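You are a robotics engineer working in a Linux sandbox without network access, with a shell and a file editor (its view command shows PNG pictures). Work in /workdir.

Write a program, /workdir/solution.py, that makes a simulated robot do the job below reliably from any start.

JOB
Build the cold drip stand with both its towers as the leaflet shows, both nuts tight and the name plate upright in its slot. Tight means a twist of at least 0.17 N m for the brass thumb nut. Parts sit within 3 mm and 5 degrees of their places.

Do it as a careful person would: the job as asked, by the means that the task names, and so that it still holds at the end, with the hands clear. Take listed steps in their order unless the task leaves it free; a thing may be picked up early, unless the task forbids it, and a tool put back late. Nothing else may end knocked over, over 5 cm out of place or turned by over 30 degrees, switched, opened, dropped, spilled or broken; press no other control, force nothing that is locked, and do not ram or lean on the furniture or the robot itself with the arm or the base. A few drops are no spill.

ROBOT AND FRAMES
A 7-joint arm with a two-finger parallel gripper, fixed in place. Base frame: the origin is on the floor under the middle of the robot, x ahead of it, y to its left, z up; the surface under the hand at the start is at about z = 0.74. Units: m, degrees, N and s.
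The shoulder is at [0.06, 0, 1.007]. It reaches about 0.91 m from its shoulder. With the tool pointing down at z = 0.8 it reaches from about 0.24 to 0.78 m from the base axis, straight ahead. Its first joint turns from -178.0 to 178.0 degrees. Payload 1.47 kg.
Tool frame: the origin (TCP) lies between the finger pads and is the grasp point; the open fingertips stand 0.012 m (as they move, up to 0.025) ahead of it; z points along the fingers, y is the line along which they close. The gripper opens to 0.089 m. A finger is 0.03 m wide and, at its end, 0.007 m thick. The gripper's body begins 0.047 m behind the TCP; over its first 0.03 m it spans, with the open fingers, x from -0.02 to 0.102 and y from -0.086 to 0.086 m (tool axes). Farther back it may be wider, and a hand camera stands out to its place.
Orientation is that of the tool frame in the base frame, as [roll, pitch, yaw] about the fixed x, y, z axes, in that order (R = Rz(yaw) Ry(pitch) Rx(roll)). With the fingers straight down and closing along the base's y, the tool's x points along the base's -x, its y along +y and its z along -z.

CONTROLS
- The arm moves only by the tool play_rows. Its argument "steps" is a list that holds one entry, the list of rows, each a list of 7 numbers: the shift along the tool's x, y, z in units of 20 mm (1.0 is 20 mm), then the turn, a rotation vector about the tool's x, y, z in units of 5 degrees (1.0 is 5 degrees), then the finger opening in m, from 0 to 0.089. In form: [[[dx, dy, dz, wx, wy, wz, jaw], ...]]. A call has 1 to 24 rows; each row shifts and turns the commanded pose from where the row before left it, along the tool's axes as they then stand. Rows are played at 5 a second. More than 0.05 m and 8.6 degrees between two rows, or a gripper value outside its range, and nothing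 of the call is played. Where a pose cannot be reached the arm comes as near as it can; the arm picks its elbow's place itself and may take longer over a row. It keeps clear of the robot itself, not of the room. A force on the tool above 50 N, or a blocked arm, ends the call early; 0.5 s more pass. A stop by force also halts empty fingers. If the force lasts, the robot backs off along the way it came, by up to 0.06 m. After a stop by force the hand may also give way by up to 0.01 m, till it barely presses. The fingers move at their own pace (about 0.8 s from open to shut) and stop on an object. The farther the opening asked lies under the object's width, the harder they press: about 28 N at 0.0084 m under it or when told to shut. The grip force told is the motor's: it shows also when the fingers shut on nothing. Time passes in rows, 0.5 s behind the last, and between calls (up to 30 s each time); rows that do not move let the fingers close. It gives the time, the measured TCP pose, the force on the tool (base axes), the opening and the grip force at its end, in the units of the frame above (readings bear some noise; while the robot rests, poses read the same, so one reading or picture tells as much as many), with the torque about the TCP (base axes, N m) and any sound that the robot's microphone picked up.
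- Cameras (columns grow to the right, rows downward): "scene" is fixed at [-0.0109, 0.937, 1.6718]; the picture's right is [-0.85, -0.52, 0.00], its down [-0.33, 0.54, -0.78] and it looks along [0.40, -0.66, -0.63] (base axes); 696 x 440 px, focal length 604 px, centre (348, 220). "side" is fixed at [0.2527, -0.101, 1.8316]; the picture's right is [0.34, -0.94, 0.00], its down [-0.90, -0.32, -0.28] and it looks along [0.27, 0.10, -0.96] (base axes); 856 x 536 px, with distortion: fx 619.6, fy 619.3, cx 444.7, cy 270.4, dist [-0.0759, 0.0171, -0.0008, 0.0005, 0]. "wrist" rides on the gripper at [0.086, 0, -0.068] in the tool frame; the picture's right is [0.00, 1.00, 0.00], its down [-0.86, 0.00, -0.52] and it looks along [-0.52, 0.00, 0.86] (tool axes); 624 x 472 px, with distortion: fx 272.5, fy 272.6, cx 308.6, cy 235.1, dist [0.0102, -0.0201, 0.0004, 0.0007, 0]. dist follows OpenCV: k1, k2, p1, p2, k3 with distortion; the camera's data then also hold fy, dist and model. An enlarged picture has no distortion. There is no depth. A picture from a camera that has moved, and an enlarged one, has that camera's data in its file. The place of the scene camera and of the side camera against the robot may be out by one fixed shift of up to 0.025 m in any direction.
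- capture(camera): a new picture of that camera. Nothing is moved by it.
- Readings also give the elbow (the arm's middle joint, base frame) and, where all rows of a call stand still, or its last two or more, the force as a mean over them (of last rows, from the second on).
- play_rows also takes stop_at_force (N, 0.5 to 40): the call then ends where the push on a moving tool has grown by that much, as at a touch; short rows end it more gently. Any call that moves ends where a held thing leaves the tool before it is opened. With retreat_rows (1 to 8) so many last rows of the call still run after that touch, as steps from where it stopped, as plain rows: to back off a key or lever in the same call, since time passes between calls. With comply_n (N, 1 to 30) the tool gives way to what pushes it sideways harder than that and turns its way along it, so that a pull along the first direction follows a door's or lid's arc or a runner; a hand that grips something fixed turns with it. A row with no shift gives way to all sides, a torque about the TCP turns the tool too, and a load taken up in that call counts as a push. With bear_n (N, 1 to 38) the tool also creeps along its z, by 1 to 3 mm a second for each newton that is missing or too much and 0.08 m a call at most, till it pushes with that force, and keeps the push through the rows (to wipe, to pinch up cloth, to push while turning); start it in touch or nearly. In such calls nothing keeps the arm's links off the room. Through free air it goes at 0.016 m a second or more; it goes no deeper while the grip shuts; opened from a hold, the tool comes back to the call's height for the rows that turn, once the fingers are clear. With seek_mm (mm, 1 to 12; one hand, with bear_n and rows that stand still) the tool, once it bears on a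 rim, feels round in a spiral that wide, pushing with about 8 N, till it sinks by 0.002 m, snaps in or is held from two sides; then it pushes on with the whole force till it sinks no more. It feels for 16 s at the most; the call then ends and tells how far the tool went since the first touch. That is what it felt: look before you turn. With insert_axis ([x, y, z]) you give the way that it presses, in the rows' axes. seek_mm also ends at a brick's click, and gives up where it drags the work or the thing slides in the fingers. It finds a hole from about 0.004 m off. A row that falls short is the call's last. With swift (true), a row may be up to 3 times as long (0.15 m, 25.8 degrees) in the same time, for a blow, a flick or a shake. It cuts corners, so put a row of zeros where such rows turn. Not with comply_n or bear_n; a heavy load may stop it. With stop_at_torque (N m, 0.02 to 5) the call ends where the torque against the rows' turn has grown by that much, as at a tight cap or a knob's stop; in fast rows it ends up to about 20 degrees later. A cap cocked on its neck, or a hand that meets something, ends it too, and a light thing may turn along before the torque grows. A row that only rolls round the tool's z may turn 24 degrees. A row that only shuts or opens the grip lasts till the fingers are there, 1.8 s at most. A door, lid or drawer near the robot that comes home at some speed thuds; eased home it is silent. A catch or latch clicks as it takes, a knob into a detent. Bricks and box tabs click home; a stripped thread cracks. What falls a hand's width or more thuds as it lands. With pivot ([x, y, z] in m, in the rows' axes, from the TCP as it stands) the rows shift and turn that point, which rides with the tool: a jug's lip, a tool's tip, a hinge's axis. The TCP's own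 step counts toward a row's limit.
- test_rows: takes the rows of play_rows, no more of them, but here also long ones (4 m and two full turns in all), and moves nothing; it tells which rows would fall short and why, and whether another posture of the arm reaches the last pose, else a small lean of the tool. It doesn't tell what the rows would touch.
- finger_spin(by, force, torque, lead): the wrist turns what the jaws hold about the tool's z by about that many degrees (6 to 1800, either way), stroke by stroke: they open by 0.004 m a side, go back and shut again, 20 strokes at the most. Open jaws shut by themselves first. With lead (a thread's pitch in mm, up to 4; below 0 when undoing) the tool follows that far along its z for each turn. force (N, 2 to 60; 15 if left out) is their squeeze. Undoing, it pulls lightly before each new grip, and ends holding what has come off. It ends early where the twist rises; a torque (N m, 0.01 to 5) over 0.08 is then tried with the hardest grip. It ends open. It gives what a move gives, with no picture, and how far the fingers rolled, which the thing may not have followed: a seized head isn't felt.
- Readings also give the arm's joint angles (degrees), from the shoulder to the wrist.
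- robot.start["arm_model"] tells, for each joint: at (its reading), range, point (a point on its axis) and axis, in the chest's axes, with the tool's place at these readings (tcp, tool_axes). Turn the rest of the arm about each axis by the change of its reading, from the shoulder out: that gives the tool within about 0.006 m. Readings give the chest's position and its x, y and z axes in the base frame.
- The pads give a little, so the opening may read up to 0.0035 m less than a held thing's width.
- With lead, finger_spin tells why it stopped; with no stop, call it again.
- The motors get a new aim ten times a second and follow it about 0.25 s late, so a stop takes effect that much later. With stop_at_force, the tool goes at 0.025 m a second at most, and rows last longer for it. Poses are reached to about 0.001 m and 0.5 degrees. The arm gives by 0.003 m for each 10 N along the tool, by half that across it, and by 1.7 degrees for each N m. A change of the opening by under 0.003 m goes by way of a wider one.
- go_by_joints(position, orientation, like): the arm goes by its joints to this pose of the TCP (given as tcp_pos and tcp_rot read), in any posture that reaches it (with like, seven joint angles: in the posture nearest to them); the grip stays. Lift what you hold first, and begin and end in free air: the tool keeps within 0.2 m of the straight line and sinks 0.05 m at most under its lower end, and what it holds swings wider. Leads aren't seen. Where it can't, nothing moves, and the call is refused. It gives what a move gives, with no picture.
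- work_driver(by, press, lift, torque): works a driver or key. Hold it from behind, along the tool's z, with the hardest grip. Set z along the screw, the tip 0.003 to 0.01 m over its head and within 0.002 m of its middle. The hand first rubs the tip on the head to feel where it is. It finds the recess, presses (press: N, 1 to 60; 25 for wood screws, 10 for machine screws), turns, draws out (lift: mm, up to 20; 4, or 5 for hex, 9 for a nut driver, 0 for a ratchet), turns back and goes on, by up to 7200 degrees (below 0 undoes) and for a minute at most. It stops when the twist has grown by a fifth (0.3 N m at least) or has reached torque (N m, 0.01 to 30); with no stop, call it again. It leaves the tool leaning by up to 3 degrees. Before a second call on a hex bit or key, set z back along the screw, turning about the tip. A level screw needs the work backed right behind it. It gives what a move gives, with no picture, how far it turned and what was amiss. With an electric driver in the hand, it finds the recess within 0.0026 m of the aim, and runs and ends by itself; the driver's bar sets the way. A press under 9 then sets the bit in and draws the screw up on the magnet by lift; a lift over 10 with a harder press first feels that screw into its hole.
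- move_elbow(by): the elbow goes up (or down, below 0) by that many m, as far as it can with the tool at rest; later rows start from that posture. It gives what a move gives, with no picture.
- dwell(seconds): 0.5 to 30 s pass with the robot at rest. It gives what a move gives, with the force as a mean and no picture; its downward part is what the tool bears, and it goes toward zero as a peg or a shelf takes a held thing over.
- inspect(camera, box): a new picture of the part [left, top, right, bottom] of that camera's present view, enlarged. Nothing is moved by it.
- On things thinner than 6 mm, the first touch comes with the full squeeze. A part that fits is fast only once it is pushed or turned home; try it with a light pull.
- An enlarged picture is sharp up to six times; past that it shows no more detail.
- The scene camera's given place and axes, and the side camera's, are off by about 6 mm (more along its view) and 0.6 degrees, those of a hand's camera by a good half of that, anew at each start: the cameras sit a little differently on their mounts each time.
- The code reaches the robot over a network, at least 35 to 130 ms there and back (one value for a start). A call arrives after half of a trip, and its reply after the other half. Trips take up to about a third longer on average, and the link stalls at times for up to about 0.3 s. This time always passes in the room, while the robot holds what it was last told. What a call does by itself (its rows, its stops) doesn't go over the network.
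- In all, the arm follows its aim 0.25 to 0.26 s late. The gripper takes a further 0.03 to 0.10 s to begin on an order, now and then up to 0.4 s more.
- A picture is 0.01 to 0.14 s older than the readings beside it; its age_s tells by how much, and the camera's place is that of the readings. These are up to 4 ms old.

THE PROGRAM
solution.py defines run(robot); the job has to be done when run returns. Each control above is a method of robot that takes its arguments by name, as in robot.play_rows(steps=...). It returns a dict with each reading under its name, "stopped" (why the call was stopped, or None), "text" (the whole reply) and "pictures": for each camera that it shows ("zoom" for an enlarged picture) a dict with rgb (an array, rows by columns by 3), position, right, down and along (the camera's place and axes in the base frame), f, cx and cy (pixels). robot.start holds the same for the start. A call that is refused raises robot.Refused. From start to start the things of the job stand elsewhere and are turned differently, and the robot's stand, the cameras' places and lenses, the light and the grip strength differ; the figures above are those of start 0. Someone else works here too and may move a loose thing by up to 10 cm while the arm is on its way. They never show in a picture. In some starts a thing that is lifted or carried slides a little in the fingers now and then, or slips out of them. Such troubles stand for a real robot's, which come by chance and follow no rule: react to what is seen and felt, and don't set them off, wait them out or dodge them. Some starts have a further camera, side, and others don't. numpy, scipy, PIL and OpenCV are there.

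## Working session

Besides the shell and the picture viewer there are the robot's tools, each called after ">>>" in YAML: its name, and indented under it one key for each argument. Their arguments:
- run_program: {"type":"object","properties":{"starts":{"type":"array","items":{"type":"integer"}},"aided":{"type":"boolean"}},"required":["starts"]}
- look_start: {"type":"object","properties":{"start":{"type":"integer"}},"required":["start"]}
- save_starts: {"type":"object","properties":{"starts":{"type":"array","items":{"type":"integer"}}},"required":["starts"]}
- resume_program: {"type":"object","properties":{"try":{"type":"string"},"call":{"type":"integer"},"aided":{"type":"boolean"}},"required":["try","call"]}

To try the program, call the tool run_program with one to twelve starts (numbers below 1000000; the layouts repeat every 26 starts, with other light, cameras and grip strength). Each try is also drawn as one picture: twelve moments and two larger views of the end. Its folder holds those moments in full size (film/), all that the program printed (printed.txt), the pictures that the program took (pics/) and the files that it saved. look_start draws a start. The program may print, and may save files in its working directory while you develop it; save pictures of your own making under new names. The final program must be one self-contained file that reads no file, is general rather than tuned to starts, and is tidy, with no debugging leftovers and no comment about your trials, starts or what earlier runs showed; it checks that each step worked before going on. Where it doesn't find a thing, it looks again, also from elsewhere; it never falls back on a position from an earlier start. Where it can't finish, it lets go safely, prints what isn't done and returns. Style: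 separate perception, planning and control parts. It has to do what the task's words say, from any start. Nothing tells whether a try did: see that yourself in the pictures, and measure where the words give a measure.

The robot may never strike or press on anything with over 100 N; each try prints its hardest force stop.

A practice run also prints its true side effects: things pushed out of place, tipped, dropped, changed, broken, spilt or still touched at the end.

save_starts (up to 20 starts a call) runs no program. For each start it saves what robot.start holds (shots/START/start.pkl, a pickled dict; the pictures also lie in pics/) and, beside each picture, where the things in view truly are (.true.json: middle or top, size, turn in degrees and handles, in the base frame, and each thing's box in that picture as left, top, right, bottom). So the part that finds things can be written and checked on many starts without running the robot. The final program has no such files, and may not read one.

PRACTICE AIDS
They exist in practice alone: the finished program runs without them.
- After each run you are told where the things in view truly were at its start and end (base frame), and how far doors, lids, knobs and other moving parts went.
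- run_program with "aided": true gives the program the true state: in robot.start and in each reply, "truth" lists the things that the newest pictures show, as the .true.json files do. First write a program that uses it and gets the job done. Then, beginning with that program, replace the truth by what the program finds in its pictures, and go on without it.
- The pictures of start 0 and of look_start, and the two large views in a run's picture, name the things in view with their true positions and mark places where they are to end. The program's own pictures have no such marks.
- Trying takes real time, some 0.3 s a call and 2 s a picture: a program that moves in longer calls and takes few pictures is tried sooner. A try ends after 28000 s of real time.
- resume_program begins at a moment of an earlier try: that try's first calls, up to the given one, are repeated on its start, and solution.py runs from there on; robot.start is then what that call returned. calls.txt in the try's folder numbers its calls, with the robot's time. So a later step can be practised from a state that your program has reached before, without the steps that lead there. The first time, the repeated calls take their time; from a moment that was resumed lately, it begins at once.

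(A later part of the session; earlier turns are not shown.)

```bash
cd /workdir && cat src/d_control.py src/e_job.py
```

```text
# ======================================================================================
# Control
# ======================================================================================

SURVEY_BOX, CLOSE_BOX = [104, 0, 520, 314], [130, 125, 490, 397]
SQUEEZE = 0.012         # by how much the opening asked lies under a held part's width
NUT_PITCH_MM, NUT_TORQUE = 1.0, 0.22


class Mishap(Exception):
    """A step didn't work, but may if it is tried again."""


class Unfinished(Exception):
    """The job can't be finished."""


def line(start, goal, step=0.04, turn_step=8.0):
    """Evenly spaced poses after the start, up to the goal."""
    shift = goal[:3, 3] - start[:3, 3]
    turn = Rotation.from_matrix(start[:3, :3].T @ goal[:3, :3]).as_rotvec(degrees=True)
    count = int(max(np.linalg.norm(shift) / step, np.linalg.norm(turn) / turn_step)) + 1
    poses = [shifted(start, shift * (i + 1) / count) for i in range(count)]
    for i, pose in enumerate(poses):
        pose[:3, :3] = start[:3, :3] @ Rotation.from_rotvec(turn * (i + 1) / count, degrees=True).as_matrix()
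    return poses


class Aim:
    """A Kalman filter for the robot's commanded pose: rows shift it, and readings scatter about it."""
    SCATTER = np.diag([0.001] * 3 + [0.004] * 3) ** 2

    def __init__(self, pose):
        self.pose, self.doubt = pose, 2 * self.SCATTER

    def follow(self, goal, measured):
        x, y, z = goal[:3, 3] - self.pose[:3, 3]
        lever = np.eye(6)
        lever[:3, 3:] = [[0, z, -y], [-z, 0, x], [y, -x, 0]]
        doubt = lever @ self.doubt @ lever.T + 0.02 * self.SCATTER
        gain = doubt @ np.linalg.inv(doubt + self.SCATTER)
        error = gain @ np.r_[measured[:3, 3] - goal[:3, 3],
                             Rotation.from_matrix(measured[:3, :3] @ goal[:3, :3].T).as_rotvec()]
        self.pose, self.doubt = shifted(goal, error[:3]), doubt - gain @ doubt
        self.pose[:3, :3] = Rotation.from_rotvec(error[3:]).as_matrix() @ goal[:3, :3]

    def halt(self, measured):
        """Takes the measured position as the commanded one, as after a stop on a straight way."""
        self.pose = shifted(self.pose, measured[:3, 3] - self.pose[:3, 3])
        self.doubt[:3, :3] += self.SCATTER[:3, :3]


class Arm:
    def __init__(self, robot):
        self.robot, self.mount = robot, Mount()
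        self.hand, self.jaw = Hand(WIDEST), WIDEST
        self.read(robot.start)
        self.aim = Aim(self.pose)

    def read(self, reply):
        self.reply, self.opening = reply, reply["gripper_width"]
        self.pose = frame(reply["tcp_pos"], *reply["tcp_rot"][::-1])

    def look(self, box):
        picture = self.robot.inspect(camera="wrist", box=box)["pictures"]["zoom"]
        dev_shot(self, picture)  # DEV
        return View(picture, self.pose, self.opening, self.mount)

    def play(self, poses, **options):
        """Moves through the poses, and tells whether the last was reached without a stop."""
        for first in range(0, len(poses), 24):
            batch = poses[first:first + 24]
            steps = [np.linalg.inv(a) @ b for a, b in zip([self.aim.pose] + batch, batch)]
            rows = [np.r_[step[:3, 3] / 0.02, Rotation.from_matrix(step[:3, :3]).as_rotvec(degrees=True) / 5,
                          self.jaw].tolist() for step in steps]
            self.read(self.robot.play_rows(steps=[rows], **options))
            dev_move(self, batch, options)  # DEV
            if self.reply["stopped"] or np.linalg.norm(self.pose[:3, 3] - batch[-1][:3, 3]) > 0.008:
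                if "stop_at_force" in options:
                    self.aim.halt(self.pose)
                else:
                    self.aim = Aim(self.pose)
                return False
            if first + 24 < len(poses):
                self.aim.pose = batch[-1]
            else:
                self.aim.follow(batch[-1], self.pose)
        return True

    def travel(self, legs):
        """Moves along the legs, with a short rest after each so that no corner is cut."""
        poses = []
        for leg in legs:
            if len(leg) > 2 or not np.allclose(leg[0], leg[1], atol=0.001):
                poses += [pose for a, b in zip(leg, leg[1:]) for pose in line(a, b)] + [leg[-1]]
        arrived = self.play(poses or [legs[-1][-1]])
        self.check_hold()
        if not arrived:
            raise Mishap(f"the arm didn't get where it was going ({self.reply['stopped']})")

    def rise(self, height):
        goal = raised(self.aim.pose, height)
        self.play(line(self.aim.pose, goal, 0.015) + [goal])

    def trim(self, goal):
        """Goes to a goal nearby, and takes out what the reading shows of its level error."""
        for _ in range(4):
            self.play(line(self.aim.pose, goal, 0.008))
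            if apart(self.pose, goal) < 0.0006:
                break
            self.aim.halt(self.pose)

    def feel_toward(self, goal, force):
        """Goes straight to the goal, and tells whether something was touched before it."""
        return not self.play(line(self.aim.pose, goal, 0.005), stop_at_force=force)

    def elbow_has_strayed(self):
        return abs(self.reply["joint angles"][2]) > 30

    def straighten_elbow(self):
        joints, (_, bearing, twist, _) = self.reply["joint angles"], polar(self.pose)
        self.read(self.robot.go_by_joints(position=self.reply["tcp_pos"], orientation=self.reply["tcp_rot"],
                                          like=[bearing, joints[1], 0, joints[3], 0, joints[5], -twist]))
        print('    straighten', joints, self.reply['joint angles'], self.reply['t'])  # DEV
        self.aim = Aim(self.pose)

    def set_jaw(self, opening):
        self.jaw = float(np.clip(opening, 0, WIDEST))
        self.play([self.aim.pose])

    def grip(self, width):
        """Shuts the fingers, and tells whether they hold something of that width."""
        self.set_jaw(width - SQUEEZE)
        return -0.004 < self.opening - width < 0.003

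    def release(self, opening):
        self.hand = Hand(min(opening, WIDEST))
        self.set_jaw(opening)

    def check_hold(self):
        if self.hand.kind is not None and self.opening < self.jaw + 0.003:
            name, self.hand = self.hand.kind.name, Hand(self.jaw)
            raise Mishap(f"the {name} slipped out of the fingers")

    def spin_nut(self):
        """Runs the held nut down its thread until the twist rises. The fingers end open."""
        self.hand = Hand(NUT.width + RELEASE_PLAY)
        self.jaw = self.hand.opening
        for _ in range(4):
            self.read(self.robot.finger_spin(by=1800, force=15, torque=NUT_TORQUE, lead=NUT_PITCH_MM))
            print('    spin', self.reply['fingers rolled'], self.reply['tcp_pos'], self.reply['tcp_rot'], self.reply['stopped'], self.reply['t'])  # DEV
            if self.reply["stopped"]:
                break
        self.aim = Aim(self.pose)

    def twist_nut(self):
        """Turns the gripped nut in small steps until it is tight, and gives the twist that it took."""
        twists = []
        for _ in range(40):
            self.play([self.aim.pose @ frame(yaw=1.5)])
            twists.append(self.reply["moment"][2])
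            if len(twists) >= 3 and np.mean(twists[-3:]) >= NUT_TORQUE:
                break
        print('    twists', twists)  # DEV
        return np.convolve(twists, np.ones(3) / 3, "valid").max()


# ======================================================================================
# The job
# ======================================================================================

SURVEY_OFFSETS = (0.0, 0.10, -0.10)
SURVEY_OFFSETS = (0.0,)  # DEV
DEV_SKIP = True  # DEV
STACKED = (BASKET, DISC, VALVE, TANK, LID)
HOVER = 0.022           # from a held part's foot down to what it goes into, while it is looked at
SEARCH = np.r_[np.zeros((2, 3)), ring_points(0.0013, 0, 4), ring_points(0.0026, 0, 8)]
PLACE_TOLERANCE, TILT_TOLERANCE, TIGHT = 0.003, 5.0, 0.17
ATTEMPTS = 6


class Job:
    def __init__(self, robot):
        self.arm = Arm(robot)
        self.scene = Scene(*find_table(robot.start["pictures"]["scene"]))
        self.steps = [(kind, seat) for kind in LEAFLET_ORDER for seat in kind.seats]
        self.off_centre = {}    # for each seat, the shift of its topmost part

    def left_to_do(self):
        return [step for step in self.steps if step not in self.scene.built]

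    def go_to(self, goal, floor=None):
        scene, arm = self.scene, self.arm
        if arm.hand.kind is None and arm.elbow_has_strayed():
            distance, bearing, twist, _ = polar(arm.pose)
            self.follow_route(from_polar(np.clip(distance, 0.4, 0.5), bearing, twist, 0, TABLE_Z + 0.40), floor)
            arm.straighten_elbow()
        self.follow_route(goal, floor)

    def follow_route(self, goal, floor):
        scene, arm = self.scene, self.arm
        if scene.stand is None:
            legs = route(None, arm.aim.pose, goal, arm.hand, TABLE_Z + 0.34)
        else:
            legs = route(Room(scene), arm.aim.pose, goal, arm.hand, floor or travel_floor(scene, arm.hand))
        if legs is None:
            raise Mishap("there is no clear way for the arm")
        arm.travel(legs)

    # ---- Looking round

    def views_from(self, poses, box):
        self.arm.release(WIDEST)
        views = []
        for pose in poses:
            self.go_to(pose, TABLE_Z + 0.19)
            views.append(self.arm.look(box))
        return views

    def map_of(self, views):
        for view in views:
            view.hide_leaflet(self.scene.leaflet)
        return TableMap(views, self.scene.table, self.scene.table_size)

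    def explore(self):
        """Finds leaflet, stand and parts, and calibrates the hand camera."""
        scene, views = self.scene, []
        for offset in SURVEY_OFFSETS:
            views += self.views_from(survey_poses(scene, offset), SURVEY_BOX)
            scene.leaflet = TableMap(views, scene.table, scene.table_size).leaflet()
            scene.stand = None if scene.leaflet is None else find_stand(self.map_of(views))
            if scene.stand is not None:
                break
        else:
            raise Unfinished("the stand's base wasn't found")
        scene.stand = calibrate(views, self.arm.mount, scene.stand)
        close_views = self.views_from(calibration_poses(scene.stand), SURVEY_BOX)
        scene.stand = calibrate(views + close_views, self.arm.mount, scene.stand)
        print('stand', scene.stand[:2, 3] * 1000, yaw_of(scene.stand), 'mount', self.arm.mount.error * 1000)  # DEV
        self.take_stock(views)

    def take_stock(self, views=None):
        """Finds the loose parts, with further rounds of views while any is missing."""
        wanted = [kind for kind, _ in self.left_to_do()]
        views = views or []
        for offset in SURVEY_OFFSETS:
            if offset or not views:
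                views = views + self.views_from(survey_poses(self.scene, offset), SURVEY_BOX)
            self.scene.loose = find_parts(self.map_of(views), self.scene, wanted)
            print('stock', len(self.scene.loose), 'of', len(wanted), [(p.kind.name, (p.pose[:2, 3] * 1000).round().tolist()) for p in self.scene.loose])  # DEV
            if len(self.scene.loose) == len(wanted):
                break

    # ---- Picking and setting down

    def approach(self, part, grasp):
        """Brings the open fingers over a part and finds its exact pose."""
        arm = self.arm
        arm.jaw = arm.hand.opening = grasp.opening
        self.go_to(raised(grasp.tool(part), grasp.look_rise()))
        pose = locate(arm.look(CLOSE_BOX), part)
        if pose is None:
            raise Mishap(f"the {part.kind.name} isn't where it was")
        if not part.kind.is_round:
            grasp.yaw += wrapped(yaw_of(pose) - yaw_of(part.pose))
        part.pose = pose

    def pick(self, part, grasp):
        arm, kind = self.arm, part.kind
        self.approach(part, grasp)
        tool = grasp.tool(part)
        arm.play(line(arm.aim.pose, raised(tool, grasp.bite + 0.006), 0.01))
        if arm.feel_toward(tool, 6) and arm.pose[2, 3] > tool[2, 3] + 0.002:
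            raise Mishap(f"the fingers met something beside the {kind.name}")
        if not arm.grip(grasp.width):
            raise Mishap(f"the fingers didn't get hold of the {kind.name}")
        self.scene.loose.remove(part)
        arm.hand = Hand(grasp.width, kind, grasp.hold(part, arm.pose))
        arm.rise(grasp.look_rise())
        arm.check_hold()

    def move_aside(self, part, grasp):
        """Sets a part down on a free spot where it can be picked from above."""
        print('  move aside', part.kind.name, (part.pose[:2, 3] * 1000).round(), grasp)  # DEV
        arm, spot = self.arm, free_spot(self.scene, part, grasp)
        if spot is None:
            raise Unfinished(f"there is no free spot for the {part.kind.name}")
        self.pick(part, grasp)
        self.go_to(raised(spot, 0.025))
        arm.feel_toward(raised(spot, -0.004), 4)
        arm.check_hold()
        part.pose = standing(arm.pose @ arm.hand.hold)
        arm.release(grasp.opening)
        self.scene.loose.append(part)
        arm.rise(grasp.look_rise())

    def clear_the_way(self):
        """Moves the parts that the growing stand would shut in."""
        for part in list(self.scene.loose):
            if will_be_shut_in(self.scene, part):
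                grasp = best_grasp(self.scene, part, leaning_grasps(part))
                if grasp is not None:
                    self.move_aside(part, grasp)

    def fetch(self, kind, seat):
        """Picks a part of the kind from above, after moving it or a neighbour if need be."""
        scene = self.scene
        for _ in range(4):
            parts = sorted((part for part in scene.loose if part.kind is kind), key=lambda part: apart(part.pose, seat))
            if not parts:
                raise Mishap(f"no {kind.name} was found")
            for part in parts:
                grasp = best_grasp(scene, part, upright_grasps(part), polar(self.arm.pose)[2])
                if grasp is not None:
                    return self.pick(part, grasp)
            part = parts[0] if best_grasp(scene, parts[0], leaning_grasps(parts[0])) else blocker_of(scene, parts[0])
            if part is None:
                break
            self.move_aside(part, best_grasp(scene, part, leaning_grasps(part)))
        raise Mishap(f"the {kind.name} can't be reached")

    # ---- Building

    def insert(self, seat, off_centre):
        """Lowers the held part by touch until it sits, a nut on its thread and a disc over its ledge."""
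        arm, kind = self.arm, self.arm.hand.kind
        tool = placement(self.scene, raised(seat, kind.let_go), arm.hand, polar(arm.pose)[2])
        rest = standing(tool @ arm.hand.hold, seat[2, 3] + kind.let_go)
        entry = kind.entry - kind.seat - kind.let_go
        self.go_to(raised(tool, entry + HOVER))
        arm.hand.hold = hold_in(arm.look(CLOSE_BOX), kind, arm.hand.hold)
        tool, short = rest @ np.linalg.inv(arm.hand.hold), entry
        for offset in SEARCH:
            arm.trim(shifted(tool, off_centre + offset + (0, 0, short + 0.003)))
            short = self.lower(rest)
            if short < 0.0025:
                break
        else:
            arm.rise(entry + HOVER - short)
            raise Mishap(f"the {kind.name} doesn't go into its place")
        if kind.seats is not RODS and kind is not DISC and apart(arm.pose, tool) > 0.0008:
            arm.feel_toward(raised(tool, short + 0.001), 3)
            self.lower(rest)

    def lower(self, rest):
        """Lowers the held part as long as it gives way, and tells how far it stays over the rest pose."""
        arm, kind = self.arm, self.arm.hand.kind
        short = (arm.pose @ arm.hand.hold)[2, 3] - rest[2, 3]
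        while True:
            beyond = 0 if kind is DISC else 0.004
            touched = arm.feel_toward(raised(arm.aim.pose, -short - beyond), 10 if kind is COLUMN else 5)
            arm.check_hold()
            before, short = short, (arm.pose @ arm.hand.hold)[2, 3] - rest[2, 3]
            print('    short %.1f' % (short * 1000), touched, ((arm.pose @ arm.hand.hold - rest)[:2, 3] * 1000).round(1))  # DEV
            if short < 0.0025 or before - short < 0.007:
                return short

    def tighten(self, seat):
        arm = self.arm
        arm.spin_nut()
        for _ in range(3):
            grasp = Grasp(polar(seat)[1] + 30, 0, NUT.width, NUT.bite)
            tool = grasp.tool(Part(NUT, seat))
            arm.play(line(arm.aim.pose, raised(tool, 0.003), 0.01))
            arm.feel_toward(tool, 6)
            taken = arm.twist_nut() if arm.grip(NUT.width) else 0.0
            arm.release(NUT.width + RELEASE_PLAY)
            if taken > TIGHT + 0.02:
                return
        raise Mishap("the thumb nut doesn't get tight")

    def install(self, kind, seat):
        arm, pose = self.arm, self.scene.seat_pose(kind, seat)
        self.fetch(kind, pose)
        self.insert(pose, self.off_centre.get(seat, np.zeros(3)) * (1 if kind is DISC else 0.5 * (kind in STACKED)))
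        if kind is NUT and not DEV_SKIP:  # DEV
          if kind is NUT:
            self.tighten(pose)
        else:
            arm.release(kind.width + RELEASE_PLAY)
        arm.rise(pose[2, 3] + kind.height + LOOK_AHEAD - arm.aim.pose[2, 3])
        found = pose_near(arm.look(CLOSE_BOX), kind, pose)
        if found is not None and kind is not DISC:
            self.off_centre[seat] = (found - pose)[:3, 3] * (1, 1, 0)
        self.scene.built.append((kind, seat))

    def put_back(self):
        """Sets the held part down on a free spot."""
        arm = self.arm
        kind = arm.hand.kind
        part = Part(kind, standing(arm.pose @ arm.hand.hold))
        spot = free_spot(self.scene, part, Grasp(yaw_of(arm.pose), 0, kind.width, kind.bite))
        self.go_to(raised(spot, 0.025))
        arm.feel_toward(raised(spot, -0.004), 4)
        part.pose = standing(arm.pose @ arm.hand.hold)
        arm.release(kind.width + FINGER_PLAY)
        self.scene.loose.append(part)
        arm.rise(0.05)

    def recover(self, mishap):
        print(f"Looking again: {mishap}.")
        arm = self.arm
        if arm.hand.kind is not None:
            return self.put_back()
        arm.look(SURVEY_BOX)  # DEV
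        arm.release(arm.opening + RELEASE_PLAY)
        arm.rise(0.05)
        self.take_stock()

    def build(self):
        if not dev_restore(self):  # DEV
          self.explore()
        for kind, seat in self.left_to_do():
            dev_save(self, kind)  # DEV
            for attempt in range(ATTEMPTS):
                try:
                    if not self.scene.built:
                        self.clear_the_way()
                    self.install(kind, seat)
                    break
                except Mishap as mishap:
                    if attempt >= 1 and self.arm.hand.kind is None and not any(p.kind is kind for p in self.scene.loose):  # DEV
                        print('SKIPPED', kind.name); self.scene.built.append((kind, seat)); break  # DEV
                    if attempt == ATTEMPTS - 1:
                        raise
                    self.recover(mishap)

    def withdraw(self):
        distance, bearing = polar(self.scene.table)[:2]
        self.go_to(from_polar(0.33, bearing, 0, 0, TABLE_Z + 0.38))


def run(robot):
    job = Job(robot)
    try:
        job.build()
    except (Mishap, Unfinished, robot.Refused) as reason:
        print(f"Stopped: {reason}.")
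    job.withdraw()
    if job.left_to_do():
        print("Not done:", ", ".join(kind.name for kind, _ in job.left_to_do()))
    else:
        print("The stand is built.")
    print('\n' * 1000)  # DEV
```

```bash
cd /workdir && sed -n 48,58p src/b_perception.py; cat dev/lib.py dev/ed.py; ls -la --time-style=full-iso runs/015_start*/state_1.pkl runs/015_start*/state_20.pkl; ls runs/015_start1
```

```text
        self.free = np.ones(self.colours.shape[:2], np.float32)
        self.free[:3] = self.free[-3:] = self.free[:, :3] = self.free[:, -3:] = 0
        for box in finger_boxes(opening):
            for side in (1, -1):
                corners = self.project(carried(tool, box_corners(box) * (1, side, 1)))
                cv2.fillConvexPoly(self.free, cv2.convexHull(corners.round().astype(np.int32)), 0)
        green = (greenness(self.colours) > 0.07) & (self.free > 0)
        self.table_colour = np.median(self.colours[green if green.any() else ~green], 0)

    def camera(self):
        error = self.mount.error
import glob,pickle,json,time,sys
exec(''.join(open(f).read() for f in sorted(glob.glob('/workdir/src/[a-e]_*.py'))))
np.set_printoptions(suppress=True,precision=2,linewidth=190)
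def mkview(s,mount):
    r=s['tcp_rot']; return View(s,frame(s['tcp_pos'],r[2],r[1],r[0]),s.get('width',.089),mount)
NAMES=dict(carafe=CARAFE,column=COLUMN,glass=GLASS,basket=BASKET,disc=DISC,valve=VALVE,tank=TANK,lid=LID)
def truth(st): return [(NAMES[t['name'].split()[-1]],frame((*t['centre'][:2],.74))) for t in json.load(open(f'/workdir/shots/{st%26}/pics/000_side.true.json'))['things']]
def start(st): return pickle.load(open(f'/workdir/shots/{st}/start.pkl','rb'))
def draw(view,rgb,items,scale=1):
    im=cv2.resize(rgb,None,fx=scale,fy=scale,interpolation=cv2.INTER_CUBIC) if scale!=1 else rgb.copy()
    for edges,pose,col in items:
        px,_,sh=view.trace(edges,pose)
        for u in px[sh]: cv2.circle(im,tuple(np.int32(((u+.5)*scale-.5)*16)),14,col,-1,cv2.LINE_AA,4)
    return im
def sheet(ims,cols,name='a',w=None):
    w=w or ims[0].shape[1]; h=int(w*ims[0].shape[0]/ims[0].shape[1]); ims=[cv2.resize(i,(w,h),interpolation=cv2.INTER_AREA) for i in ims]
    ims+=[ims[0]*0]*(-len(ims)%cols)
    cv2.imwrite(f'/workdir/pics/{name}.png',np.vstack([np.hstack(ims[i:i+cols]) for i in range(0,len(ims),cols)])[...,::-1])
def shots(run):
    out=[]
    with open(f'/workdir/runs/{run}/shots.pk','rb') as f:
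        while True:
            try: s=pickle.load(f)
            except EOFError: break
            s['rgb']=cv2.imdecode(s['png'],1)[...,::-1].copy(); out.append(s)
    return out
def vw(s,mount=None): return View(s,s['tool'],s['width'],mount or Mount(s['mount']))
KINDS={k.name:k for k in LEAFLET_ORDER}
def state(run,n):
    d=pickle.load(open(f'/workdir/runs/{run}/state_{n}.pkl','rb'))
    return Scene(d['table'], d['size'], d['stand'], d['leaflet'], [Part(KINDS[n], p) for n, p in d['loose']], [(KINDS[n], q) for n, q in d['built']])
class Ed:
    def __init__(s,f): s.f='/workdir/src/'+f; s.s=open(s.f).read()
    def rep(s,a,b):
        assert s.s.count(a)==1,(s.s.count(a),a)
        s.s=s.s.replace(a,b); open(s.f,'w').write(s.s)
    def between(s,a,b,new):
        i=s.s.index(a); j=s.s.index(b,i+1) if b else len(s.s)
        s.s=s.s[:i]+new+s.s[j:]; open(s.f,'w').write(s.s)
-rw-r--r-- 1 agent agent 5393 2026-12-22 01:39:55.545190690 +0000 runs/015_start1/state_1.pkl
-rw-r--r-- 1 agent agent 5402 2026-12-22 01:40:10.685222213 +0000 runs/015_start3/state_1.pkl
-rw-r--r-- 1 agent agent 5393 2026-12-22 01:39:03.850345645 +0000 runs/015_start4/state_1.pkl
-rw-r--r-- 1 agent agent 5395 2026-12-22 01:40:24.225106388 +0000 runs/015_start5/state_1.pkl
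-rw-r--r-- 1 agent agent 5388 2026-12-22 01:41:41.233002513 +0000 runs/015_start6/state_1.pkl
-rw-r--r-- 1 agent agent 5397 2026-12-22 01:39:17.789845577 +0000 runs/015_start7/state_1.pkl
calls.txt
film
film.png
pics
printed.txt
shots.pk
solution.py
state_0.pkl
state_1.pkl
state_10.pkl
state_11.pkl
state_12.pkl
state_13.pkl
state_14.pkl
state_15.pkl
state_16.pkl
state_17.pkl
state_18.pkl
state_19.pkl
state_2.pkl
state_3.pkl
state_4.pkl
state_5.pkl
state_6.pkl
state_7.pkl
state_8.pkl
state_9.pklls: cannot access 'runs/015_start*/state_20.pkl': No such file or directory
```

```bash
cd /workdir && for s in 1 3 4 5 6 7; do echo "#### $s"; grep -E "Look|SKIPPED|move aside|straighten|Stopped|stock" runs/015_start$s/printed.txt | cut -c1-150; grep -E "hold still" runs/015_start$s/printed.txt | awk '{ if ($0 ~ /slid/) print }' | python3 -c "
import sys,re
for l in sys.stdin:
    m=re.search(r'still ([\d.-]+) (\[.*?\]) slid ([\d.-]+) (\[.*?\])',l)
    if float(m[3])>float(m[1])+.1: print(l.strip())
"; done; sed -n 1,400p runs/015_start1/printed.txt | grep -n -A48 "== step 1 " | cut -c1-190
```

```text
#### 1
    straighten [19.6, 8.4, 37.8, 80.0, -5.1, 93.2, 3.9] [50.7, 6.8, 2.8, 80.0, -0.2, 93.0, 0.5] 13.1
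    straighten [9.1, -10.3, -47.5, 95.6, -7.4, 91.3, 6.1] [-42.8, -6.7, -1.7, 95.8, 0.0, 90.9, -0.3] 27.4
    straighten [6.4, 7.4, 34.6, 81.1, -4.1, 92.6, 3.1] [36.1, 6.2, 1.9, 81.1, -0.4, 92.6, 0.5] 58.9
stock 20 of 20 [('filter basket', [287.0, 362.0]), ('name plate', [635.0, 92.0]), ('spreader disc', [306.0, -264.0]), ('spreader disc', [558.0, 422.0]
  move aside tank lid [636. 248.] Grasp(yaw=np.float64(38.285520469694504), lean=0, width=0.016, bite=0.01)
  move aside carafe [470. 584.] Grasp(yaw=np.float64(54.88464735456183), lean=10, width=0.056, bite=0.048)
    straighten [50.1, 0.7, -36.5, 87.7, 0.4, 91.7, 103.6] [50.1, 0.7, -36.4, 87.7, 0.4, 91.7, 103.6] 183.7
Looking again: the carafe slipped out of the fingers.
    straighten [13.6, -13.0, -50.1, 96.8, -10.0, 91.4, 8.6] [-38.6, -7.8, -5.5, 97.1, -0.7, 90.4, 0.7] 219.0
stock 17 of 18 [('filter basket', [287.0, 361.0]), ('spreader disc', [305.0, -264.0]), ('column', [370.0, 369.0]), ('filter basket', [586.0, -147.0]),
SKIPPED carafe
Looking again: the filter basket slipped out of the fingers.
    straighten [19.5, 8.2, 37.9, 80.2, -5.0, 93.3, 2.9] [50.0, 6.7, 3.4, 80.2, -0.2, 93.1, -0.5] 511.1
    straighten [8.6, -11.8, -46.4, 96.9, -8.3, 91.1, 7.3] [-43.1, -7.6, -1.5, 97.0, -0.1, 90.4, 0.0] 525.3
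stock 9 of 9 [('filter basket', [330.0, 335.0]), ('spreader disc', [306.0, -264.0]), ('spreader disc', [557.0, 422.0]), ('tank lid', [665.0, 264.0]), 
    straighten [7.2, 7.8, 33.9, 80.5, -4.3, 93.0, 3.0] [29.4, 6.7, 9.0, 80.5, -1.0, 92.9, 0.6] 552.2
  move aside water tank [695. 494.] Grasp(yaw=np.float64(37.90931572974887), lean=30, width=0.056, bite=0.04)
hold still 0.16 [-1.2  0.   0. ] slid 0.53 [-0.5 -4.   0. ]
hold still 0.57 [-0.2  0.   0. ] slid 0.68 [ 1. -2.  0.]
hold still 0.51 [-1.2  0.   0. ] slid 0.68 [ -1.5  -0.5 -10. ]
hold still 0.63 [-0.4  0.   0. ] slid 0.75 [-1.5  0.5  2.5]
hold still 0.68 [-1.2  0.   0. ] slid 0.80 [-1.  -1.   2.5]
#### 3
    straighten [71.2, -19.2, -41.4, 102.1, -12.6, 92.6, -149.2] [20.7, -13.6, -1.3, 102.7, -0.5, 90.7, -160.6] 4.3
    straighten [27.7, -7.7, 50.7, 93.4, 6.3, 91.4, -5.1] [79.6, -4.9, 3.5, 93.7, 0.6, 90.9, -0.3] 16.1
    straighten [31.4, 9.0, -44.9, 80.2, 6.3, 93.5, -5.0] [-5.6, 6.8, -2.8, 80.1, 0.2, 93.3, -0.7] 30.7
stock 20 of 20 [('name plate', [537.0, 392.0]), ('filter basket', [667.0, 70.0]), ('filter basket', [172.0, 436.0]), ('tank lid', [353.0, 722.0]), ('c
  move aside brew glass [894. 233.] Grasp(yaw=np.float64(0.6296906980212498), lean=50, width=0.056, bite=0.04)
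    straighten [-3.3, 2.3, 39.0, 86.1, -1.4, 91.9, -99.6] [16.9, 2.0, 18.0, 86.1, -0.6, 91.9, -100.2] 157.3
    straighten [-1.8, 8.1, 37.0, 80.3, -4.9, 93.2, -100.3] [28.7, 6.7, 2.7, 80.3, -0.3, 93.1, -103.7] 224.8
  move aside thumb nut [775. 216.] Grasp(yaw=np.float64(46.82537819272943), lean=10, width=0.024, bite=0.013)
  move aside tank lid [353. 722.] Grasp(yaw=np.float64(67.9209456525006), lean=20, width=0.016, bite=0.01)
hold still 0.65 [1.2 0.  0. ] slid 0.97 [1.  2.5 0. ]
hold still 0.49 [-0.8  0.   0. ] slid 0.69 [ 0.5 -1.   0. ]
hold still 0.47 [-0.8  0.   0. ] slid 0.65 [ 0.5 -1.   0. ]
hold still 0.19 [1. 0. 0.] slid 0.89 [0. 4. 0.]
hold still 0.48 [-1.  0.  0.] slid 0.69 [0. 3. 0.]
hold still 0.36 [1.2 0.  0. ] slid 0.77 [1. 1. 0.]
hold still 0.56 [-0.4  0.   0. ] slid 0.78 [ 1. -2.  0.]
hold still 0.59 [-1.2  0.   0. ] slid 0.72 [-2.5  1.5  0. ]
hold still 0.48 [-0.6  0.   0. ] slid 0.72 [ 0.5 -1.   0. ]
hold still 0.44 [-0.8  0.   0. ] slid 0.63 [ 0.5 -1.   0. ]
hold still 0.50 [1.2 0.  0. ] slid 0.82 [0. 3. 0.]
#### 4
    straighten [39.1, 8.9, -44.3, 80.5, 6.1, 93.1, -4.5] [1.6, 6.8, -1.7, 80.4, 0.0, 92.8, -0.2] 20.6
stock 20 of 20 [('spreader disc', [693.0, 13.0]), ('filter basket', [437.0, 45.0]), ('column', [133.0, 673.0]), ('filter basket', [200.0, 471.0]), ('s
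    straighten [26.3, 7.3, 34.9, 81.5, -4.1, 92.5, -74.2] [51.6, 6.4, 6.8, 81.1, -0.6, 92.8, -76.6] 203.9
Looking again: the thumb nut doesn't go into its place.
    straighten [22.0, 7.1, 31.9, 81.6, -3.5, 92.3, -81.3] [47.1, 6.0, 4.0, 81.8, -0.2, 92.1, -83.7] 509.7
  move aside water tank [729. 308.] Grasp(yaw=np.float64(24.76071778477295), lean=10, width=0.056, bite=0.04)
hold still 0.51 [-1.2  0.   0. ] slid 0.64 [ 0. -1.  0.]
hold still 0.44 [-0.4  0.   0. ] slid 0.59 [ 1. -1.  0.]
hold still 0.63 [-0.2  0.   0. ] slid 0.76 [ 1. -2.  0.]
hold still 0.59 [-0.2  0.   0. ] slid 0.75 [ 1.  -1.5  0. ]
hold still 0.61 [1. 0. 0.] slid 0.72 [  3.  -4. -15.]
hold still 0.45 [-1.  0.  0.] slid 0.60 [ 0. -1.  0.]
hold still 0.43 [-0.8  0.   0. ] slid 0.56 [ 0. -1.  0.]
#### 5
stock 20 of 20 [('name plate', [689.0, 382.0]), ('filter basket', [302.0, 553.0]), ('column', [212.0, 595.0]), ('column', [473.0, 214.0]), ('shelf', [
  move aside water tank [515. 553.] Grasp(yaw=np.float64(50.507466926313775), lean=10, width=0.056, bite=0.04)
  move aside name plate [689. 382.] Grasp(yaw=np.float64(339.1989881211181), lean=10, width=0.072, bite=0.025)
    straighten [46.2, 8.9, -45.6, 80.6, 6.3, 93.1, 47.7] [8.1, 6.6, -2.6, 80.5, 0.4, 92.9, 52.1] 131.3
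  move aside carafe [764. 312.] Grasp(yaw=np.float64(23.87758216060327), lean=20, width=0.056, bite=0.048)
Looking again: the carafe isn't where it was.
    straighten [31.5, 3.4, 50.7, 86.2, -2.5, 91.4, 1.9] [78.2, 2.2, 2.0, 86.2, 0.1, 91.4, -0.1] 199.8
    straighten [32.9, 8.4, -41.2, 80.4, 5.4, 93.1, -4.0] [-2.2, 6.5, -1.6, 80.4, -0.1, 93.0, 0.0] 214.3
stock 18 of 18 [('shelf', [116.0, 409.0]), ('filter basket', [302.0, 553.0]), ('column', [212.0, 595.0]), ('filter basket', [389.0, 274.0]), ('thumb n
  move aside carafe [700. 336.] Grasp(yaw=np.float64(27.682221707924608), lean=10, width=0.056, bite=0.048)
    straighten [2.4, 8.2, 33.6, 80.1, -4.6, 93.1, -99.3] [32.0, 7.3, 0.3, 79.7, 0.0, 93.2, -102.5] 307.5
  move aside brew glass [798.  79.] Grasp(yaw=np.float64(6.1490319645984375), lean=10, width=0.056, bite=0.04)
Looking again: the brew glass doesn't go into its place.
  move aside drip valve [337. 677.] Grasp(yaw=np.float64(67.72778403503206), lean=10, width=0.056, bite=0.024)
  move aside tank lid [781. -34.] Grasp(yaw=np.float64(-2.6683179396700516), lean=10, width=0.016, bite=0.01)
hold still 0.46 [-0.6  0.   0. ] slid 0.58 [ 0.5 -1.   0. ]
hold still 0.31 [-1.2  0.   0. ] slid 0.62 [ 0. -2.  0.]
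hold still 0.49 [-0.8  0.   0. ] slid 0.64 [ 0. -1.  0.]
hold still 0.37 [-0.6  0.   0. ] slid 0.51 [ 0.5 -1.   0. ]
#### 6
stock 20 of 20 [('spreader disc', [413.0, 61.0]), ('filter basket', [275.0, 448.0]), ('column', [733.0, -27.0]), ('column', [194.0, 331.0]), ('thumb n
  move aside tank lid [436. 532.] Grasp(yaw=np.float64(99.73310509649258), lean=0, width=0.016, bite=0.01)
Looking again: the tank lid isn't where it was.
    straighten [30.3, 7.7, -36.0, 80.7, 4.4, 93.0, -3.3] [0.8, 6.3, -3.1, 80.8, 0.3, 92.8, -0.2] 116.1
stock 20 of 20 [('column', [733.0, -27.0]), ('column', [194.0, 332.0]), ('filter basket', [275.0, 448.0]), ('spreader disc', [412.0, 61.0]), ('thumb n
    straighten [19.6, 8.3, 37.5, 80.7, -4.9, 92.7, -78.6] [49.8, 7.1, 3.7, 80.2, -0.4, 92.9, -81.9] 287.1
  move aside brew glass [309. 677.] Grasp(yaw=np.float64(69.77427575736803), lean=10, width=0.056, bite=0.04)
hold still 0.49 [-1.  0.  0.] slid 0.68 [ 0.5 -1.5  0. ]
hold still 0.45 [-0.8  0.   0. ] slid 0.64 [ 0.5 -1.   0. ]
hold still 0.72 [-0.2  0.   0. ] slid 0.86 [ 0.5 -1.   0. ]
hold still 0.53 [-0.6  0.   0. ] slid 0.68 [ 0.5 -1.   0. ]
hold still 0.53 [0. 0. 0.] slid 0.78 [ 1.  -1.5  0. ]
hold still 0.50 [-0.6  0.   0. ] slid 0.75 [ 0.5 -1.5  0. ]
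hold still 0.45 [-0.2  0.   0. ] slid 0.65 [ 0.5 -1.   0. ]
hold still 0.41 [-0.2  0.   0. ] slid 0.68 [ 0.5 -1.   0. ]
#### 7
    straighten [46.2, -1.8, -41.8, 90.2, -0.9, 90.9, 0.5] [21.6, -1.4, -17.6, 90.3, -0.2, 90.8, 0.0] 17.6
stock 20 of 20 [('column', [184.0, 438.0]), ('spreader disc', [257.0, 576.0]), ('filter basket', [551.0, 218.0]), ('column', [766.0, 180.0]), ('filter
  move aside column [766. 180.] Grasp(yaw=np.float64(14.298018096222828), lean=10, width=0.027, bite=0.034)
  move aside filter basket [191. 794.] Grasp(yaw=np.float64(80.59668572239309), lean=30, width=0.056, bite=0.024)
    straighten [9.2, 8.6, 42.7, 80.6, -6.0, 93.0, -83.5] [44.1, 6.6, 3.4, 80.5, -0.4, 93.0, -87.3] 439.5
  move aside water tank [791. 360.] Grasp(yaw=np.float64(26.198231837965146), lean=30, width=0.056, bite=0.04)
  move aside tank lid [ 86. 720.] Grasp(yaw=np.float64(87.9244555291426), lean=10, width=0.016, bite=0.01)
hold still 0.66 [0. 0. 0.] slid 0.77 [-8.  -2.5 12.5]
hold still 0.51 [-0.4  0.   0. ] slid 0.63 [ 0.5 -1.   0. ]
hold still 0.53 [0. 0. 0.] slid 0.76 [ 1.5 -2.   0. ]
hold still 0.20 [-0.8  0.   0. ] slid 0.73 [1.5 3.  2.5]
hold still 0.48 [-0.8  0.   0. ] slid 0.64 [ 0.5 -1.   0. ]
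hold still 0.36 [1.2 0.  0. ] slid 0.68 [0.5 2.  0. ]
68:== step 1 carafe t 143.9 cpu 57
69-   travel      t150 n24 [ 697.7 -165.6  901.1] err [1.7 0.2 0.1] F [0.0, 0.2, 0.2] w 71.9/0 J3 -34 J7 48  
70-   travel      t152 n6 [ 719.  -215.7  854.6] err [ 0.5 -0.2 -0.4] F [0.2, 0.9, -0.5] w 71.9/0 J3 -34 J7 68  
71-   shot 15
72-    locate carafe [ 718.  -215.9] shift 0.6 score 0.69 colour 0.5
73-   pick        t153 n2 [ 718.9 -215.2  843.7] err [0.9 0.7 1.1] F [0.1, -0.1, 0.8] w 71.9/0 J3 -34 J7 68  
74-   feel_toward t156 n9 [ 718.4 -214.9  802.7] err [0.4 1.  0.1] F [0.6, 0.2, 0.1] w 71.9/0 J3 -33 J7 67  
75-   set_jaw     t157 n1 [ 718.3 -215.1  803.2] err [0.2 0.6 0.6] F [-1.2, 0.2, -0.4] w 55.6/28 J3 -33 J7 67  
76-   rise        t159 n5 [ 718.  -216.2  856.1] err [-0.2 -0.6  1. ] F [1.0, -0.4, -2.1] w 55.6/28 J3 -33 J7 68  
77-   travel      t164 n24 [517.7 115.2 856.5] err [ 0.5  1.  -0.7] F [-0.1, 0.2, -2.3] w 55.6/28 J3 -39 J7 97  
78-   travel      t165 n1 [517.6 115.1 856.7] err [ 0.4  0.9 -0.5] F [-0.9, 0.1, -3.1] w 55.6/28 J3 -39 J7 97  
79-   shot 16
80-    hold still 0.56 [-0.6  0.   0. ] slid 0.57 [ 0.  -0.5  0. ]
81-   trim        t170 n3 [518.  113.7 837.8] err [ 0.8  0.1 -0.4] F [0.3, -1.3, -2.0] w 55.6/28 J3 -38 J7 95  
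82-   trim        t171 n1 [517.9 113.7 839.2] err [0.7 0.1 1. ] F [0.4, 0.2, -2.4] w 55.6/27 J3 -38 J7 95  
83-   trim        t172 n1 [516.8 113.4 837.2] err [-0.4 -0.2 -1. ] F [0.0, 0.1, -2.9] w 55.6/28 J3 -38 J7 95  
84-   feel_toward t173 n3 [516.8 114.3 827.2] err [-0.2  0.8  3.6] F [0.6, -0.1, -1.7] w 55.6/29 J3 -37 J7 94 stopped in row 3: the force on the tool changed by as much as was aske 
85-    short -0.0 True [-0.5  0.7]
86-   feel_toward t174 n1 [516.9 114.1 828.5] err [-0.3  0.5  0.3] F [0.2, 1.7, -3.5] w 55.6/28 J3 -37 J7 94  
87-   feel_toward t176 n2 [517.  114.1 827.1] err [-0.   0.2  4. ] F [-0.1, 0.8, -2.9] w 55.6/28 J3 -37 J7 94 stopped in row 2: the force on the tool changed by as much as was aske 
88-    short -0.1 True [-0.3  0.5]
89-   set_jaw     t177 n1 [516.7 113.5 827.9] err [-0.3 -0.6  0.8] F [-0.2, 0.3, 0.2] w 68.1/0 J3 -37 J7 94  
90-   rise        t178 n5 [517.6 113.2 878.8] err [ 0.8 -0.5 -0.2] F [0.8, -0.5, 0.2] w 68.1/0 J3 -39 J7 99  
91-   shot 17
92-    seat carafe [-0.2  0. ] free [ 0.4 -0.   0.5] tilt 0.2 scores 0.78 0.79
93-== step 2 carafe t 178.2 cpu 62
94-  move aside carafe [470. 584.] Grasp(yaw=np.float64(54.88464735456183), lean=10, width=0.056, bite=0.048)
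95-   travel      t182 n10 [ 517.5  113.9 1140.4] err [-0.1  0.7  0.4] F [-0.6, 1.0, 0.0] w 72.6/0 J3 -36 J7 104  
96-    straighten [50.1, 0.7, -36.5, 87.7, 0.4, 91.7, 103.6] [50.1, 0.7, -36.4, 87.7, 0.4, 91.7, 103.6] 183.7
97-   travel      t189 n24 [470.2 583.5 881.1] err [0.2 0.4 0.1] F [-0.6, 0.4, -0.2] w 72.6/0 J3 1 J7 -0  
98-   travel      t190 n2 [470.9 584.  857.2] err [ 0.9  0.9 -0.1] F [-0.4, -0.4, 0.1] w 72.6/0 J3 1 J7 0  
99-   shot 18
100-    locate carafe [469.9 582.8] shift 1.2 score 0.72 colour 1.0
101-   pick        t192 n2 [468.8 582.6 845.2] err [-0.6  0.5  0.3] F [-0.5, -0.5, 0.3] w 72.6/0 J3 1 J7 1  
102-   feel_toward t195 n11 [468.6 581.2 791.3] err [-0.8 -0.9  0.4] F [0.0, 0.3, -0.1] w 72.6/0 J3 1 J7 0  
103-   set_jaw     t196 n1 [468.6 580.8 791.7] err [-0.6 -1.   0.7] F [1.1, -0.2, 0.5] w 55.2/28 J3 1 J7 0  
104-   rise        t198 n6 [468.4 581.2 858.5] err [-0.7 -0.4  0.9] F [-0.6, -0.7, 0.1] w 44.5/0 J3 1 J7 0  
105-Looking again: the carafe slipped out of the fingers.
106-   shot 19
107-   set_jaw     t199 n1 [468.4 581.2 858.5] err [-0.5 -0.3  0.7] F [0.2, 0.3, -0.4] w 56.6/0 J3 1 J7 0  
108-   rise        t201 n5 [468.7 580.6 907.8] err [-0.1 -0.8 -0.1] F [0.0, -0.1, -0.2] w 56.6/0 J3 2 J7 0  
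109-   set_jaw     t202 n1 [468.7 580.6 907.7] err [-0.1 -0.7 -0.2] F [0.0, 0.0, -0.4] w 88.6/0 J3 2 J7 0  
110-   travel      t205 n11 [ 376.5  420.2 1082.2] err [ 0.7 -1.7  0.6] F [0.1, -0.4, -0.2] w 88.6/0 J3 -0 J7 0  
111-   shot 20
112-   travel      t209 n13 [ 367.2  172.9 1084.1] err [0.3 0.3 0.6] F [0.6, -1.2, -1.0] w 88.6/0 J3 -9 J7 6  
113-   shot 21
114-   travel      t212 n12 [ 395.9  -69.9 1091.2] err [-0.3  0.9  0.2] F [0.1, 1.1, 0.1] w 88.6/0 J3 -23 J7 15  
115-   shot 22
116-   travel      t215 n12 [ 367.6 -302.5 1081.6] err [-0.8  0.8  0. ] F [-0.2, 0.0, 0.3] w 88.6/0 J3 -40 J7 19  
```

```bash
cd /workdir && cat > dev/tab.py <<'EOF'
import sys,re
for run in sys.argv[1:]:
    print('####',run); line=''
    for l in open(f'/workdir/runs/{run}/printed.txt'):
        l=l.rstrip()
        if l.startswith('== step'):
            print(line); p=l.split(); line='%2s %-9s'%(p[2],l.split(' t ')[0].split()[-1])
        elif 'hold still' in l:
            m=re.search(r'still ([\d.-]+) \[(.*?)\] slid ([\d.-]+) \[(.*?)\]',l)
            line+=' H%s/%s[%s]'%(m[1][1:],m[3][1:],','.join(m[4].split()))
        elif 'short' in l and l.strip().startswith('short'): line+=' s'+l.split()[1]
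        elif l.strip().startswith('seat'):
            m=re.search(r'\[(.*?)\] free \[(.*?)\] tilt (\S+) scores (\S+) (\S+)',l)
            line+=' => [%s] [%s] t%s %s %s'%(','.join(m[1].split()),','.join(m[2].split()),m[3],m[4],m[5])
        elif 'Looking' in l: line+=' !!'+l[15:]
        elif 'move aside' in l: line+=' (aside)'
        elif l.strip().startswith('locate'): line+=' L%s'%l.split('score ')[1].split()[0][1:]
        elif l.startswith('stand'): print(l)
    print(line)
EOF
python3 dev/tab.py 015_start1 015_start3 015_start4
```

```text
#### 015_start1
stand [517.28  70.29] -89.9361218240869 mount [-1.85  3.18  1.05 -2.78  5.47  6.96 -3.01]

 0 plate     (aside) L.79 L.98 H.85/.86[0.5,-0.5,0.] s6.8 s0.0 => [-0.1,-0.4] [-1.3,-0.4,1.4] t0.6 0.99 0.99
 1 carafe    L.69 H.56/.57[0.,-0.5,0.] s-0.0 s-0.1 => [-0.2,0.] [0.4,-0.,0.5] t0.2 0.78 0.79
 2 carafe    (aside) L.72 !!the carafe slipped out of the fingers.
 3 column    L.91 H.16/.53[-0.5,-4.,0.] s0.4 => [1.1,-0.5] [0.9,-0.7,0.7] t0.2 0.58 0.58
 4 column    L.91 H.63/.63[0.5,-0.5,0.] s-0.1 => [1.1,-1.4] [1.1,-1.8,0.7] t0.3 0.66 0.66
 5 shelf     L.95 H.82/.81[0.5,0.,0.] s10.3 s10.1 s9.8 s10.9 s10.8 s-0.2 s-0.2 => [0.,-0.8] [-0.3,-0.8,0.5] t0.2 0.77 0.79
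 6 nut       L.83 H.88/.87[-0.5,0.5,0.] s7.1 s6.6 s7.7 s7.7 s-0.7 => [4.,-1.5] [4.1,-1.5,0.1] t0.7 0.50 0.49
 7 nut       L.93 H.82/.84[-1.5,1.5,0.] s6.6 s-0.1 => [4.4,-0.4] [3.1,-0.5,2.4] t0.4 0.85 0.93
 8 glass     L.84 H.71/.66[-0.5,0.,0.] s0.0 s0.2 => [-0.3,-0.] [-1.2,0.,0.4] t0.6 0.88 0.90
 9 glass     L.69 H.65/.65[-1.,0.,0.] s0.1 => [-0.6,0.1] [-1.7,0.2,0.6] t0.6 0.82 0.84
10 basket    L.84 H.57/.68[1.,-2.,0.] s-0.1 => [-0.3,0.] [-1.1,-0.3,1.1] t0.3 0.76 0.78
11 basket    L.72 !!the filter basket slipped out of the fingers. L.86 H.61/.71[1.,-1.5,0.] s0.0 => [0.,-0.] [-0.4,0.1,1.] t0.2 0.72 0.77
12 disc      L.80 H.51/.68[-1.5,-0.5,-10.] s-0.6 => [0.6,2.7] [0.5,2.6,0.1] t0.7 0.38 0.37
13 disc      L.86 H.63/.75[-1.5,0.5,2.5] s0.2 => [-0.7,-0.2] [-0.4,-0.1,-0.4] t0.3 0.56 0.56
14 valve     L.95 H.85/.85[0.,0.,0.] s0.6 => [1.,-0.5] [0.8,-0.5,0.6] t0.3 0.94 0.94
15 valve     L.95 H.83/.84[0.5,-0.5,0.] s0.5 => [0.4,0.2] [0.2,0.2,0.4] t0.4 0.93 0.93
16 tank      L.75 H.55/.58[0.,-0.5,0.] s0.0 s0.0 => [-1.,-0.1] [-1.7,-0.1,0.6] t0.3 0.76 0.76
17 tank      (aside) L.78 L.80 H.57/.60[0.,-0.5,0.] s0.1 => [-0.8,-0.5] [-1.5,-0.5,0.6] t0.4 0.76 0.77
18 lid       L.75 H.73/.78[-0.5,-0.5,2.5] s-0.1 => [-0.8,-0.5] [-1.4,-0.5,0.5] t1.2 0.79 0.82
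19 lid       L.81 H.68/.80[-1.,-1.,2.5] s-0.2 s-0.1 => [-0.1,-0.2] [-0.7,-0.3,0.5] t1.2 0.78 0.81
#### 015_start3
stand [493.06 309.24] -44.93416063887765 mount [ 1.1   1.99  1.45  3.77 -0.07 -0.77 -0.68]

 0 plate     (aside) L.71 L.99 H.65/.97[1.,2.5,0.] s7.5 s7.5 s7.4 s0.7 => [-0.3,-0.1] [-0.6,-0.1,0.5] t0.0 0.99 0.99
 1 carafe    L.72 H.49/.69[0.5,-1.,0.] s-0.3 s-0.2 => [-0.,0.] [0.6,0.,0.7] t0.2 0.77 0.79
 2 carafe    L.73 H.47/.65[0.5,-1.,0.] s-0.0 s1.3 => [0.8,-0.2] [0.7,-0.2,0.5] t0.2 0.67 0.69
 3 column    L.85 H.60/.64[0.,-0.5,0.] s0.0 => [0.9,-0.5] [0.6,-0.6,1.1] t0.3 0.61 0.64
 4 column    L.84 H.61/.64[0.,-0.5,0.] s-0.1 => [1.6,0.] [1.3,-0.1,1.2] t0.3 0.63 0.66
 5 shelf     L.94 H.19/.89[0.,4.,0.] s0.5 => [0.1,0.1] [-0.3,0.1,0.6] t0.2 0.83 0.84
 6 nut       L.85 H.86/.86[1.,-1.,2.5] s0.2 => [4.7,-0.7] [3.1,-0.7,2.4] t0.6 0.77 0.90
 7 nut       (aside) L.82 L.90 H.93/.92[0.,-0.5,0.] s-0.2 => [-5.,-0.8] [-3.9,-0.8,1.7] t0.7 0.72 0.86
 8 glass     L.67 H.60/.67[1.,-1.,0.] s19.8 s-0.0 => [0.2,-0.2] [0.7,-0.2,0.] t0.4 0.75 0.77
 9 glass     L.78 H.48/.69[0.,3.,0.] s0.6 => [-0.,0.9] [0.9,0.9,0.7] t0.4 0.74 0.77
10 basket    L.79 H.36/.77[1.,1.,0.] s2.0 s1.7 => [-1.9,-0.9] [-2.,-1.,0.7] t0.7 0.77 0.87
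11 basket    L.72 H.56/.78[1.,-2.,0.] s2.1 s1.7 => [-0.8,0.1] [-0.2,0.4,1.3] t0.2 0.80 0.90
12 disc      L.85 H.59/.72[-2.5,1.5,0.] s-0.4 => [-2.,-2.8] [-1.8,-2.7,-0.1] t0.8 0.65 0.67
13 disc      L.82 H.60/.67[3.,-3.5,-7.5] s-0.2 => [-2.1,0.] [-2.2,0.2,-0.1] t1.5 0.70 0.72
14 valve     L.87 H.76/.84[1.,-1.,0.] s0.8 s0.5 => [-0.4,0.3] [-0.6,0.2,0.4] t1.0 0.83 0.90
15 valve     L.87 H.69/.75[1.,-1.,0.] s0.3 => [-0.2,0.7] [-0.5,0.7,0.3] t0.9 0.80 0.85
16 tank      L.80 H.48/.72[0.5,-1.,0.] s1.0 => [-0.3,0.4] [0.,0.6,0.5] t0.2 0.81 0.82
17 tank      L.79 H.44/.63[0.5,-1.,0.] s-0.2 => [0.4,0.5] [0.8,0.5,0.6] t0.2 0.75 0.77
18 lid       L.77 H.50/.82[0.,3.,0.] s1.1 s1.0 => [-0.1,0.4] [0.3,0.4,0.3] t0.8 0.86 0.88
19 lid       (aside) L.89 L.87 H.83/.84[-0.5,0.,0.] s-0.2 s-0.2 => [0.5,-0.1] [0.9,-0.,0.5] t0.5 0.87 0.87
#### 015_start4
stand [422.25 379.68] -44.989773517784634 mount [ 1.41  0.71 -2.08  1.06  0.19  0.21 -1.67]

 0 plate     L.99 H.91/.93[1.,-1.,0.] s0.2 => [0.6,0.] [-0.4,0.1,1.3] t0.4 0.99 0.99
 1 carafe    L.68 H.51/.64[0.,-1.,0.] s-0.2 s0.8 => [-0.5,0.2] [0.2,0.4,0.8] t0.3 0.74 0.76
 2 carafe    L.76 H.44/.59[1.,-1.,0.] s3.6 s0.1 s0.5 => [0.4,0.3] [-0.1,0.3,0.5] t0.1 0.67 0.68
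 3 column    L.90 H.64/.65[-0.5,-0.5,0.] s-0.2 => [1.2,-0.4] [1.,-0.6,1.1] t0.3 0.55 0.59
 4 column    L.87 H.59/.61[0.,-1.,0.] s-0.3 => [1.4,-0.] [1.3,-0.5,0.9] t0.5 0.65 0.68
 5 shelf     L.93 H.76/.81[0.5,-0.5,0.] s10.5 s10.5 s-0.1 => [0.2,0.1] [-0.,0.,0.5] t0.3 0.80 0.83
 6 nut       L.91 H.90/.90[1.,-1.,0.] s7.0 s8.7 s7.7 s7.1 s6.8 s7.7 s7.9 s7.9 s7.6 s7.3 s7.0 s6.0 s7.1 s6.7 !!the thumb nut doesn't go into its place. L.93 H.92/.92[-0.5,0.5,0.] s7.8 s7.6 s7.6 s7.4 s7.4 s7.1 s6.9 s7.1 s6.9 s6.8 s5.8 s-1.2 => [1.6,-3.] [1.9,-2.8,0.7] t0.7 0.31 0.32
 7 nut       L.90 H.92/.92[1.5,-2.,0.] s6.2 s7.2 s7.5 s-0.5 => [-5.7,0.1] [-4.9,0.2,1.3] t0.1 0.69 0.80
 8 glass     L.86 H.64/.70[0.,-0.5,0.] s17.3 s19.4 s19.7 s18.5 s18.8 s-0.0 s0.1 => [-0.5,-1.1] [-1.5,-1.2,0.7] t0.5 0.81 0.85
 9 glass     L.73 H.67/.69[-0.5,-0.5,0.] s0.0 => [-0.1,0.4] [-1.1,0.3,0.7] t0.5 0.83 0.83
10 basket    L.70 H.63/.76[1.,-2.,0.] s0.1 => [-0.2,-1.2] [-0.7,-1.,1.4] t0.2 0.73 0.83
11 basket    L.89 H.59/.75[1.,-1.5,0.] s0.1 => [-0.1,-0.1] [-0.8,0.1,1.2] t0.2 0.79 0.84
12 disc      L.87 H.61/.72[3.,-4.,-15.] s4.2 s1.0 => [0.7,-3.6] [0.5,-3.7,0.1] t0.8 0.54 0.54
13 disc      L.86 H.67/.74[-1.5,0.,2.5] s0.6 => [-1.7,-1.6] [-2.1,-1.6,0.6] t1.0 0.49 0.47
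14 valve     L.93 H.83/.89[0.,-0.5,0.] s0.5 => [0.6,-0.6] [0.3,-0.6,0.7] t0.4 0.93 0.95
15 valve     L.95 H.81/.87[0.,-0.5,0.] s0.4 s0.3 => [-0.,-0.1] [-0.3,-0.1,0.7] t0.5 0.92 0.94
16 tank      L.77 H.45/.60[0.,-1.,0.] s-0.0 s-0.2 => [-1.,0.1] [-1.8,0.1,0.9] t0.3 0.75 0.78
17 tank      (aside) L.76 L.72 H.43/.56[0.,-1.,0.] s7.9 s6.8 s7.2 s6.2 s6.4 s7.3 s7.5 s7.6 s0.1 s0.1 => [0.4,0.1] [1.1,0.1,0.6] t0.3 0.73 0.74
18 lid       L.89 H.83/.83[-0.5,0.5,0.] s0.2 s0.0 => [0.1,0.] [0.7,0.1,0.5] t1.0 0.88 0.90
19 lid       L.71 H.80/.80[-1.,0.,0.] s-0.1 => [0.7,-0.5] [1.1,-0.5,0.4] t0.5 0.83 0.83
```

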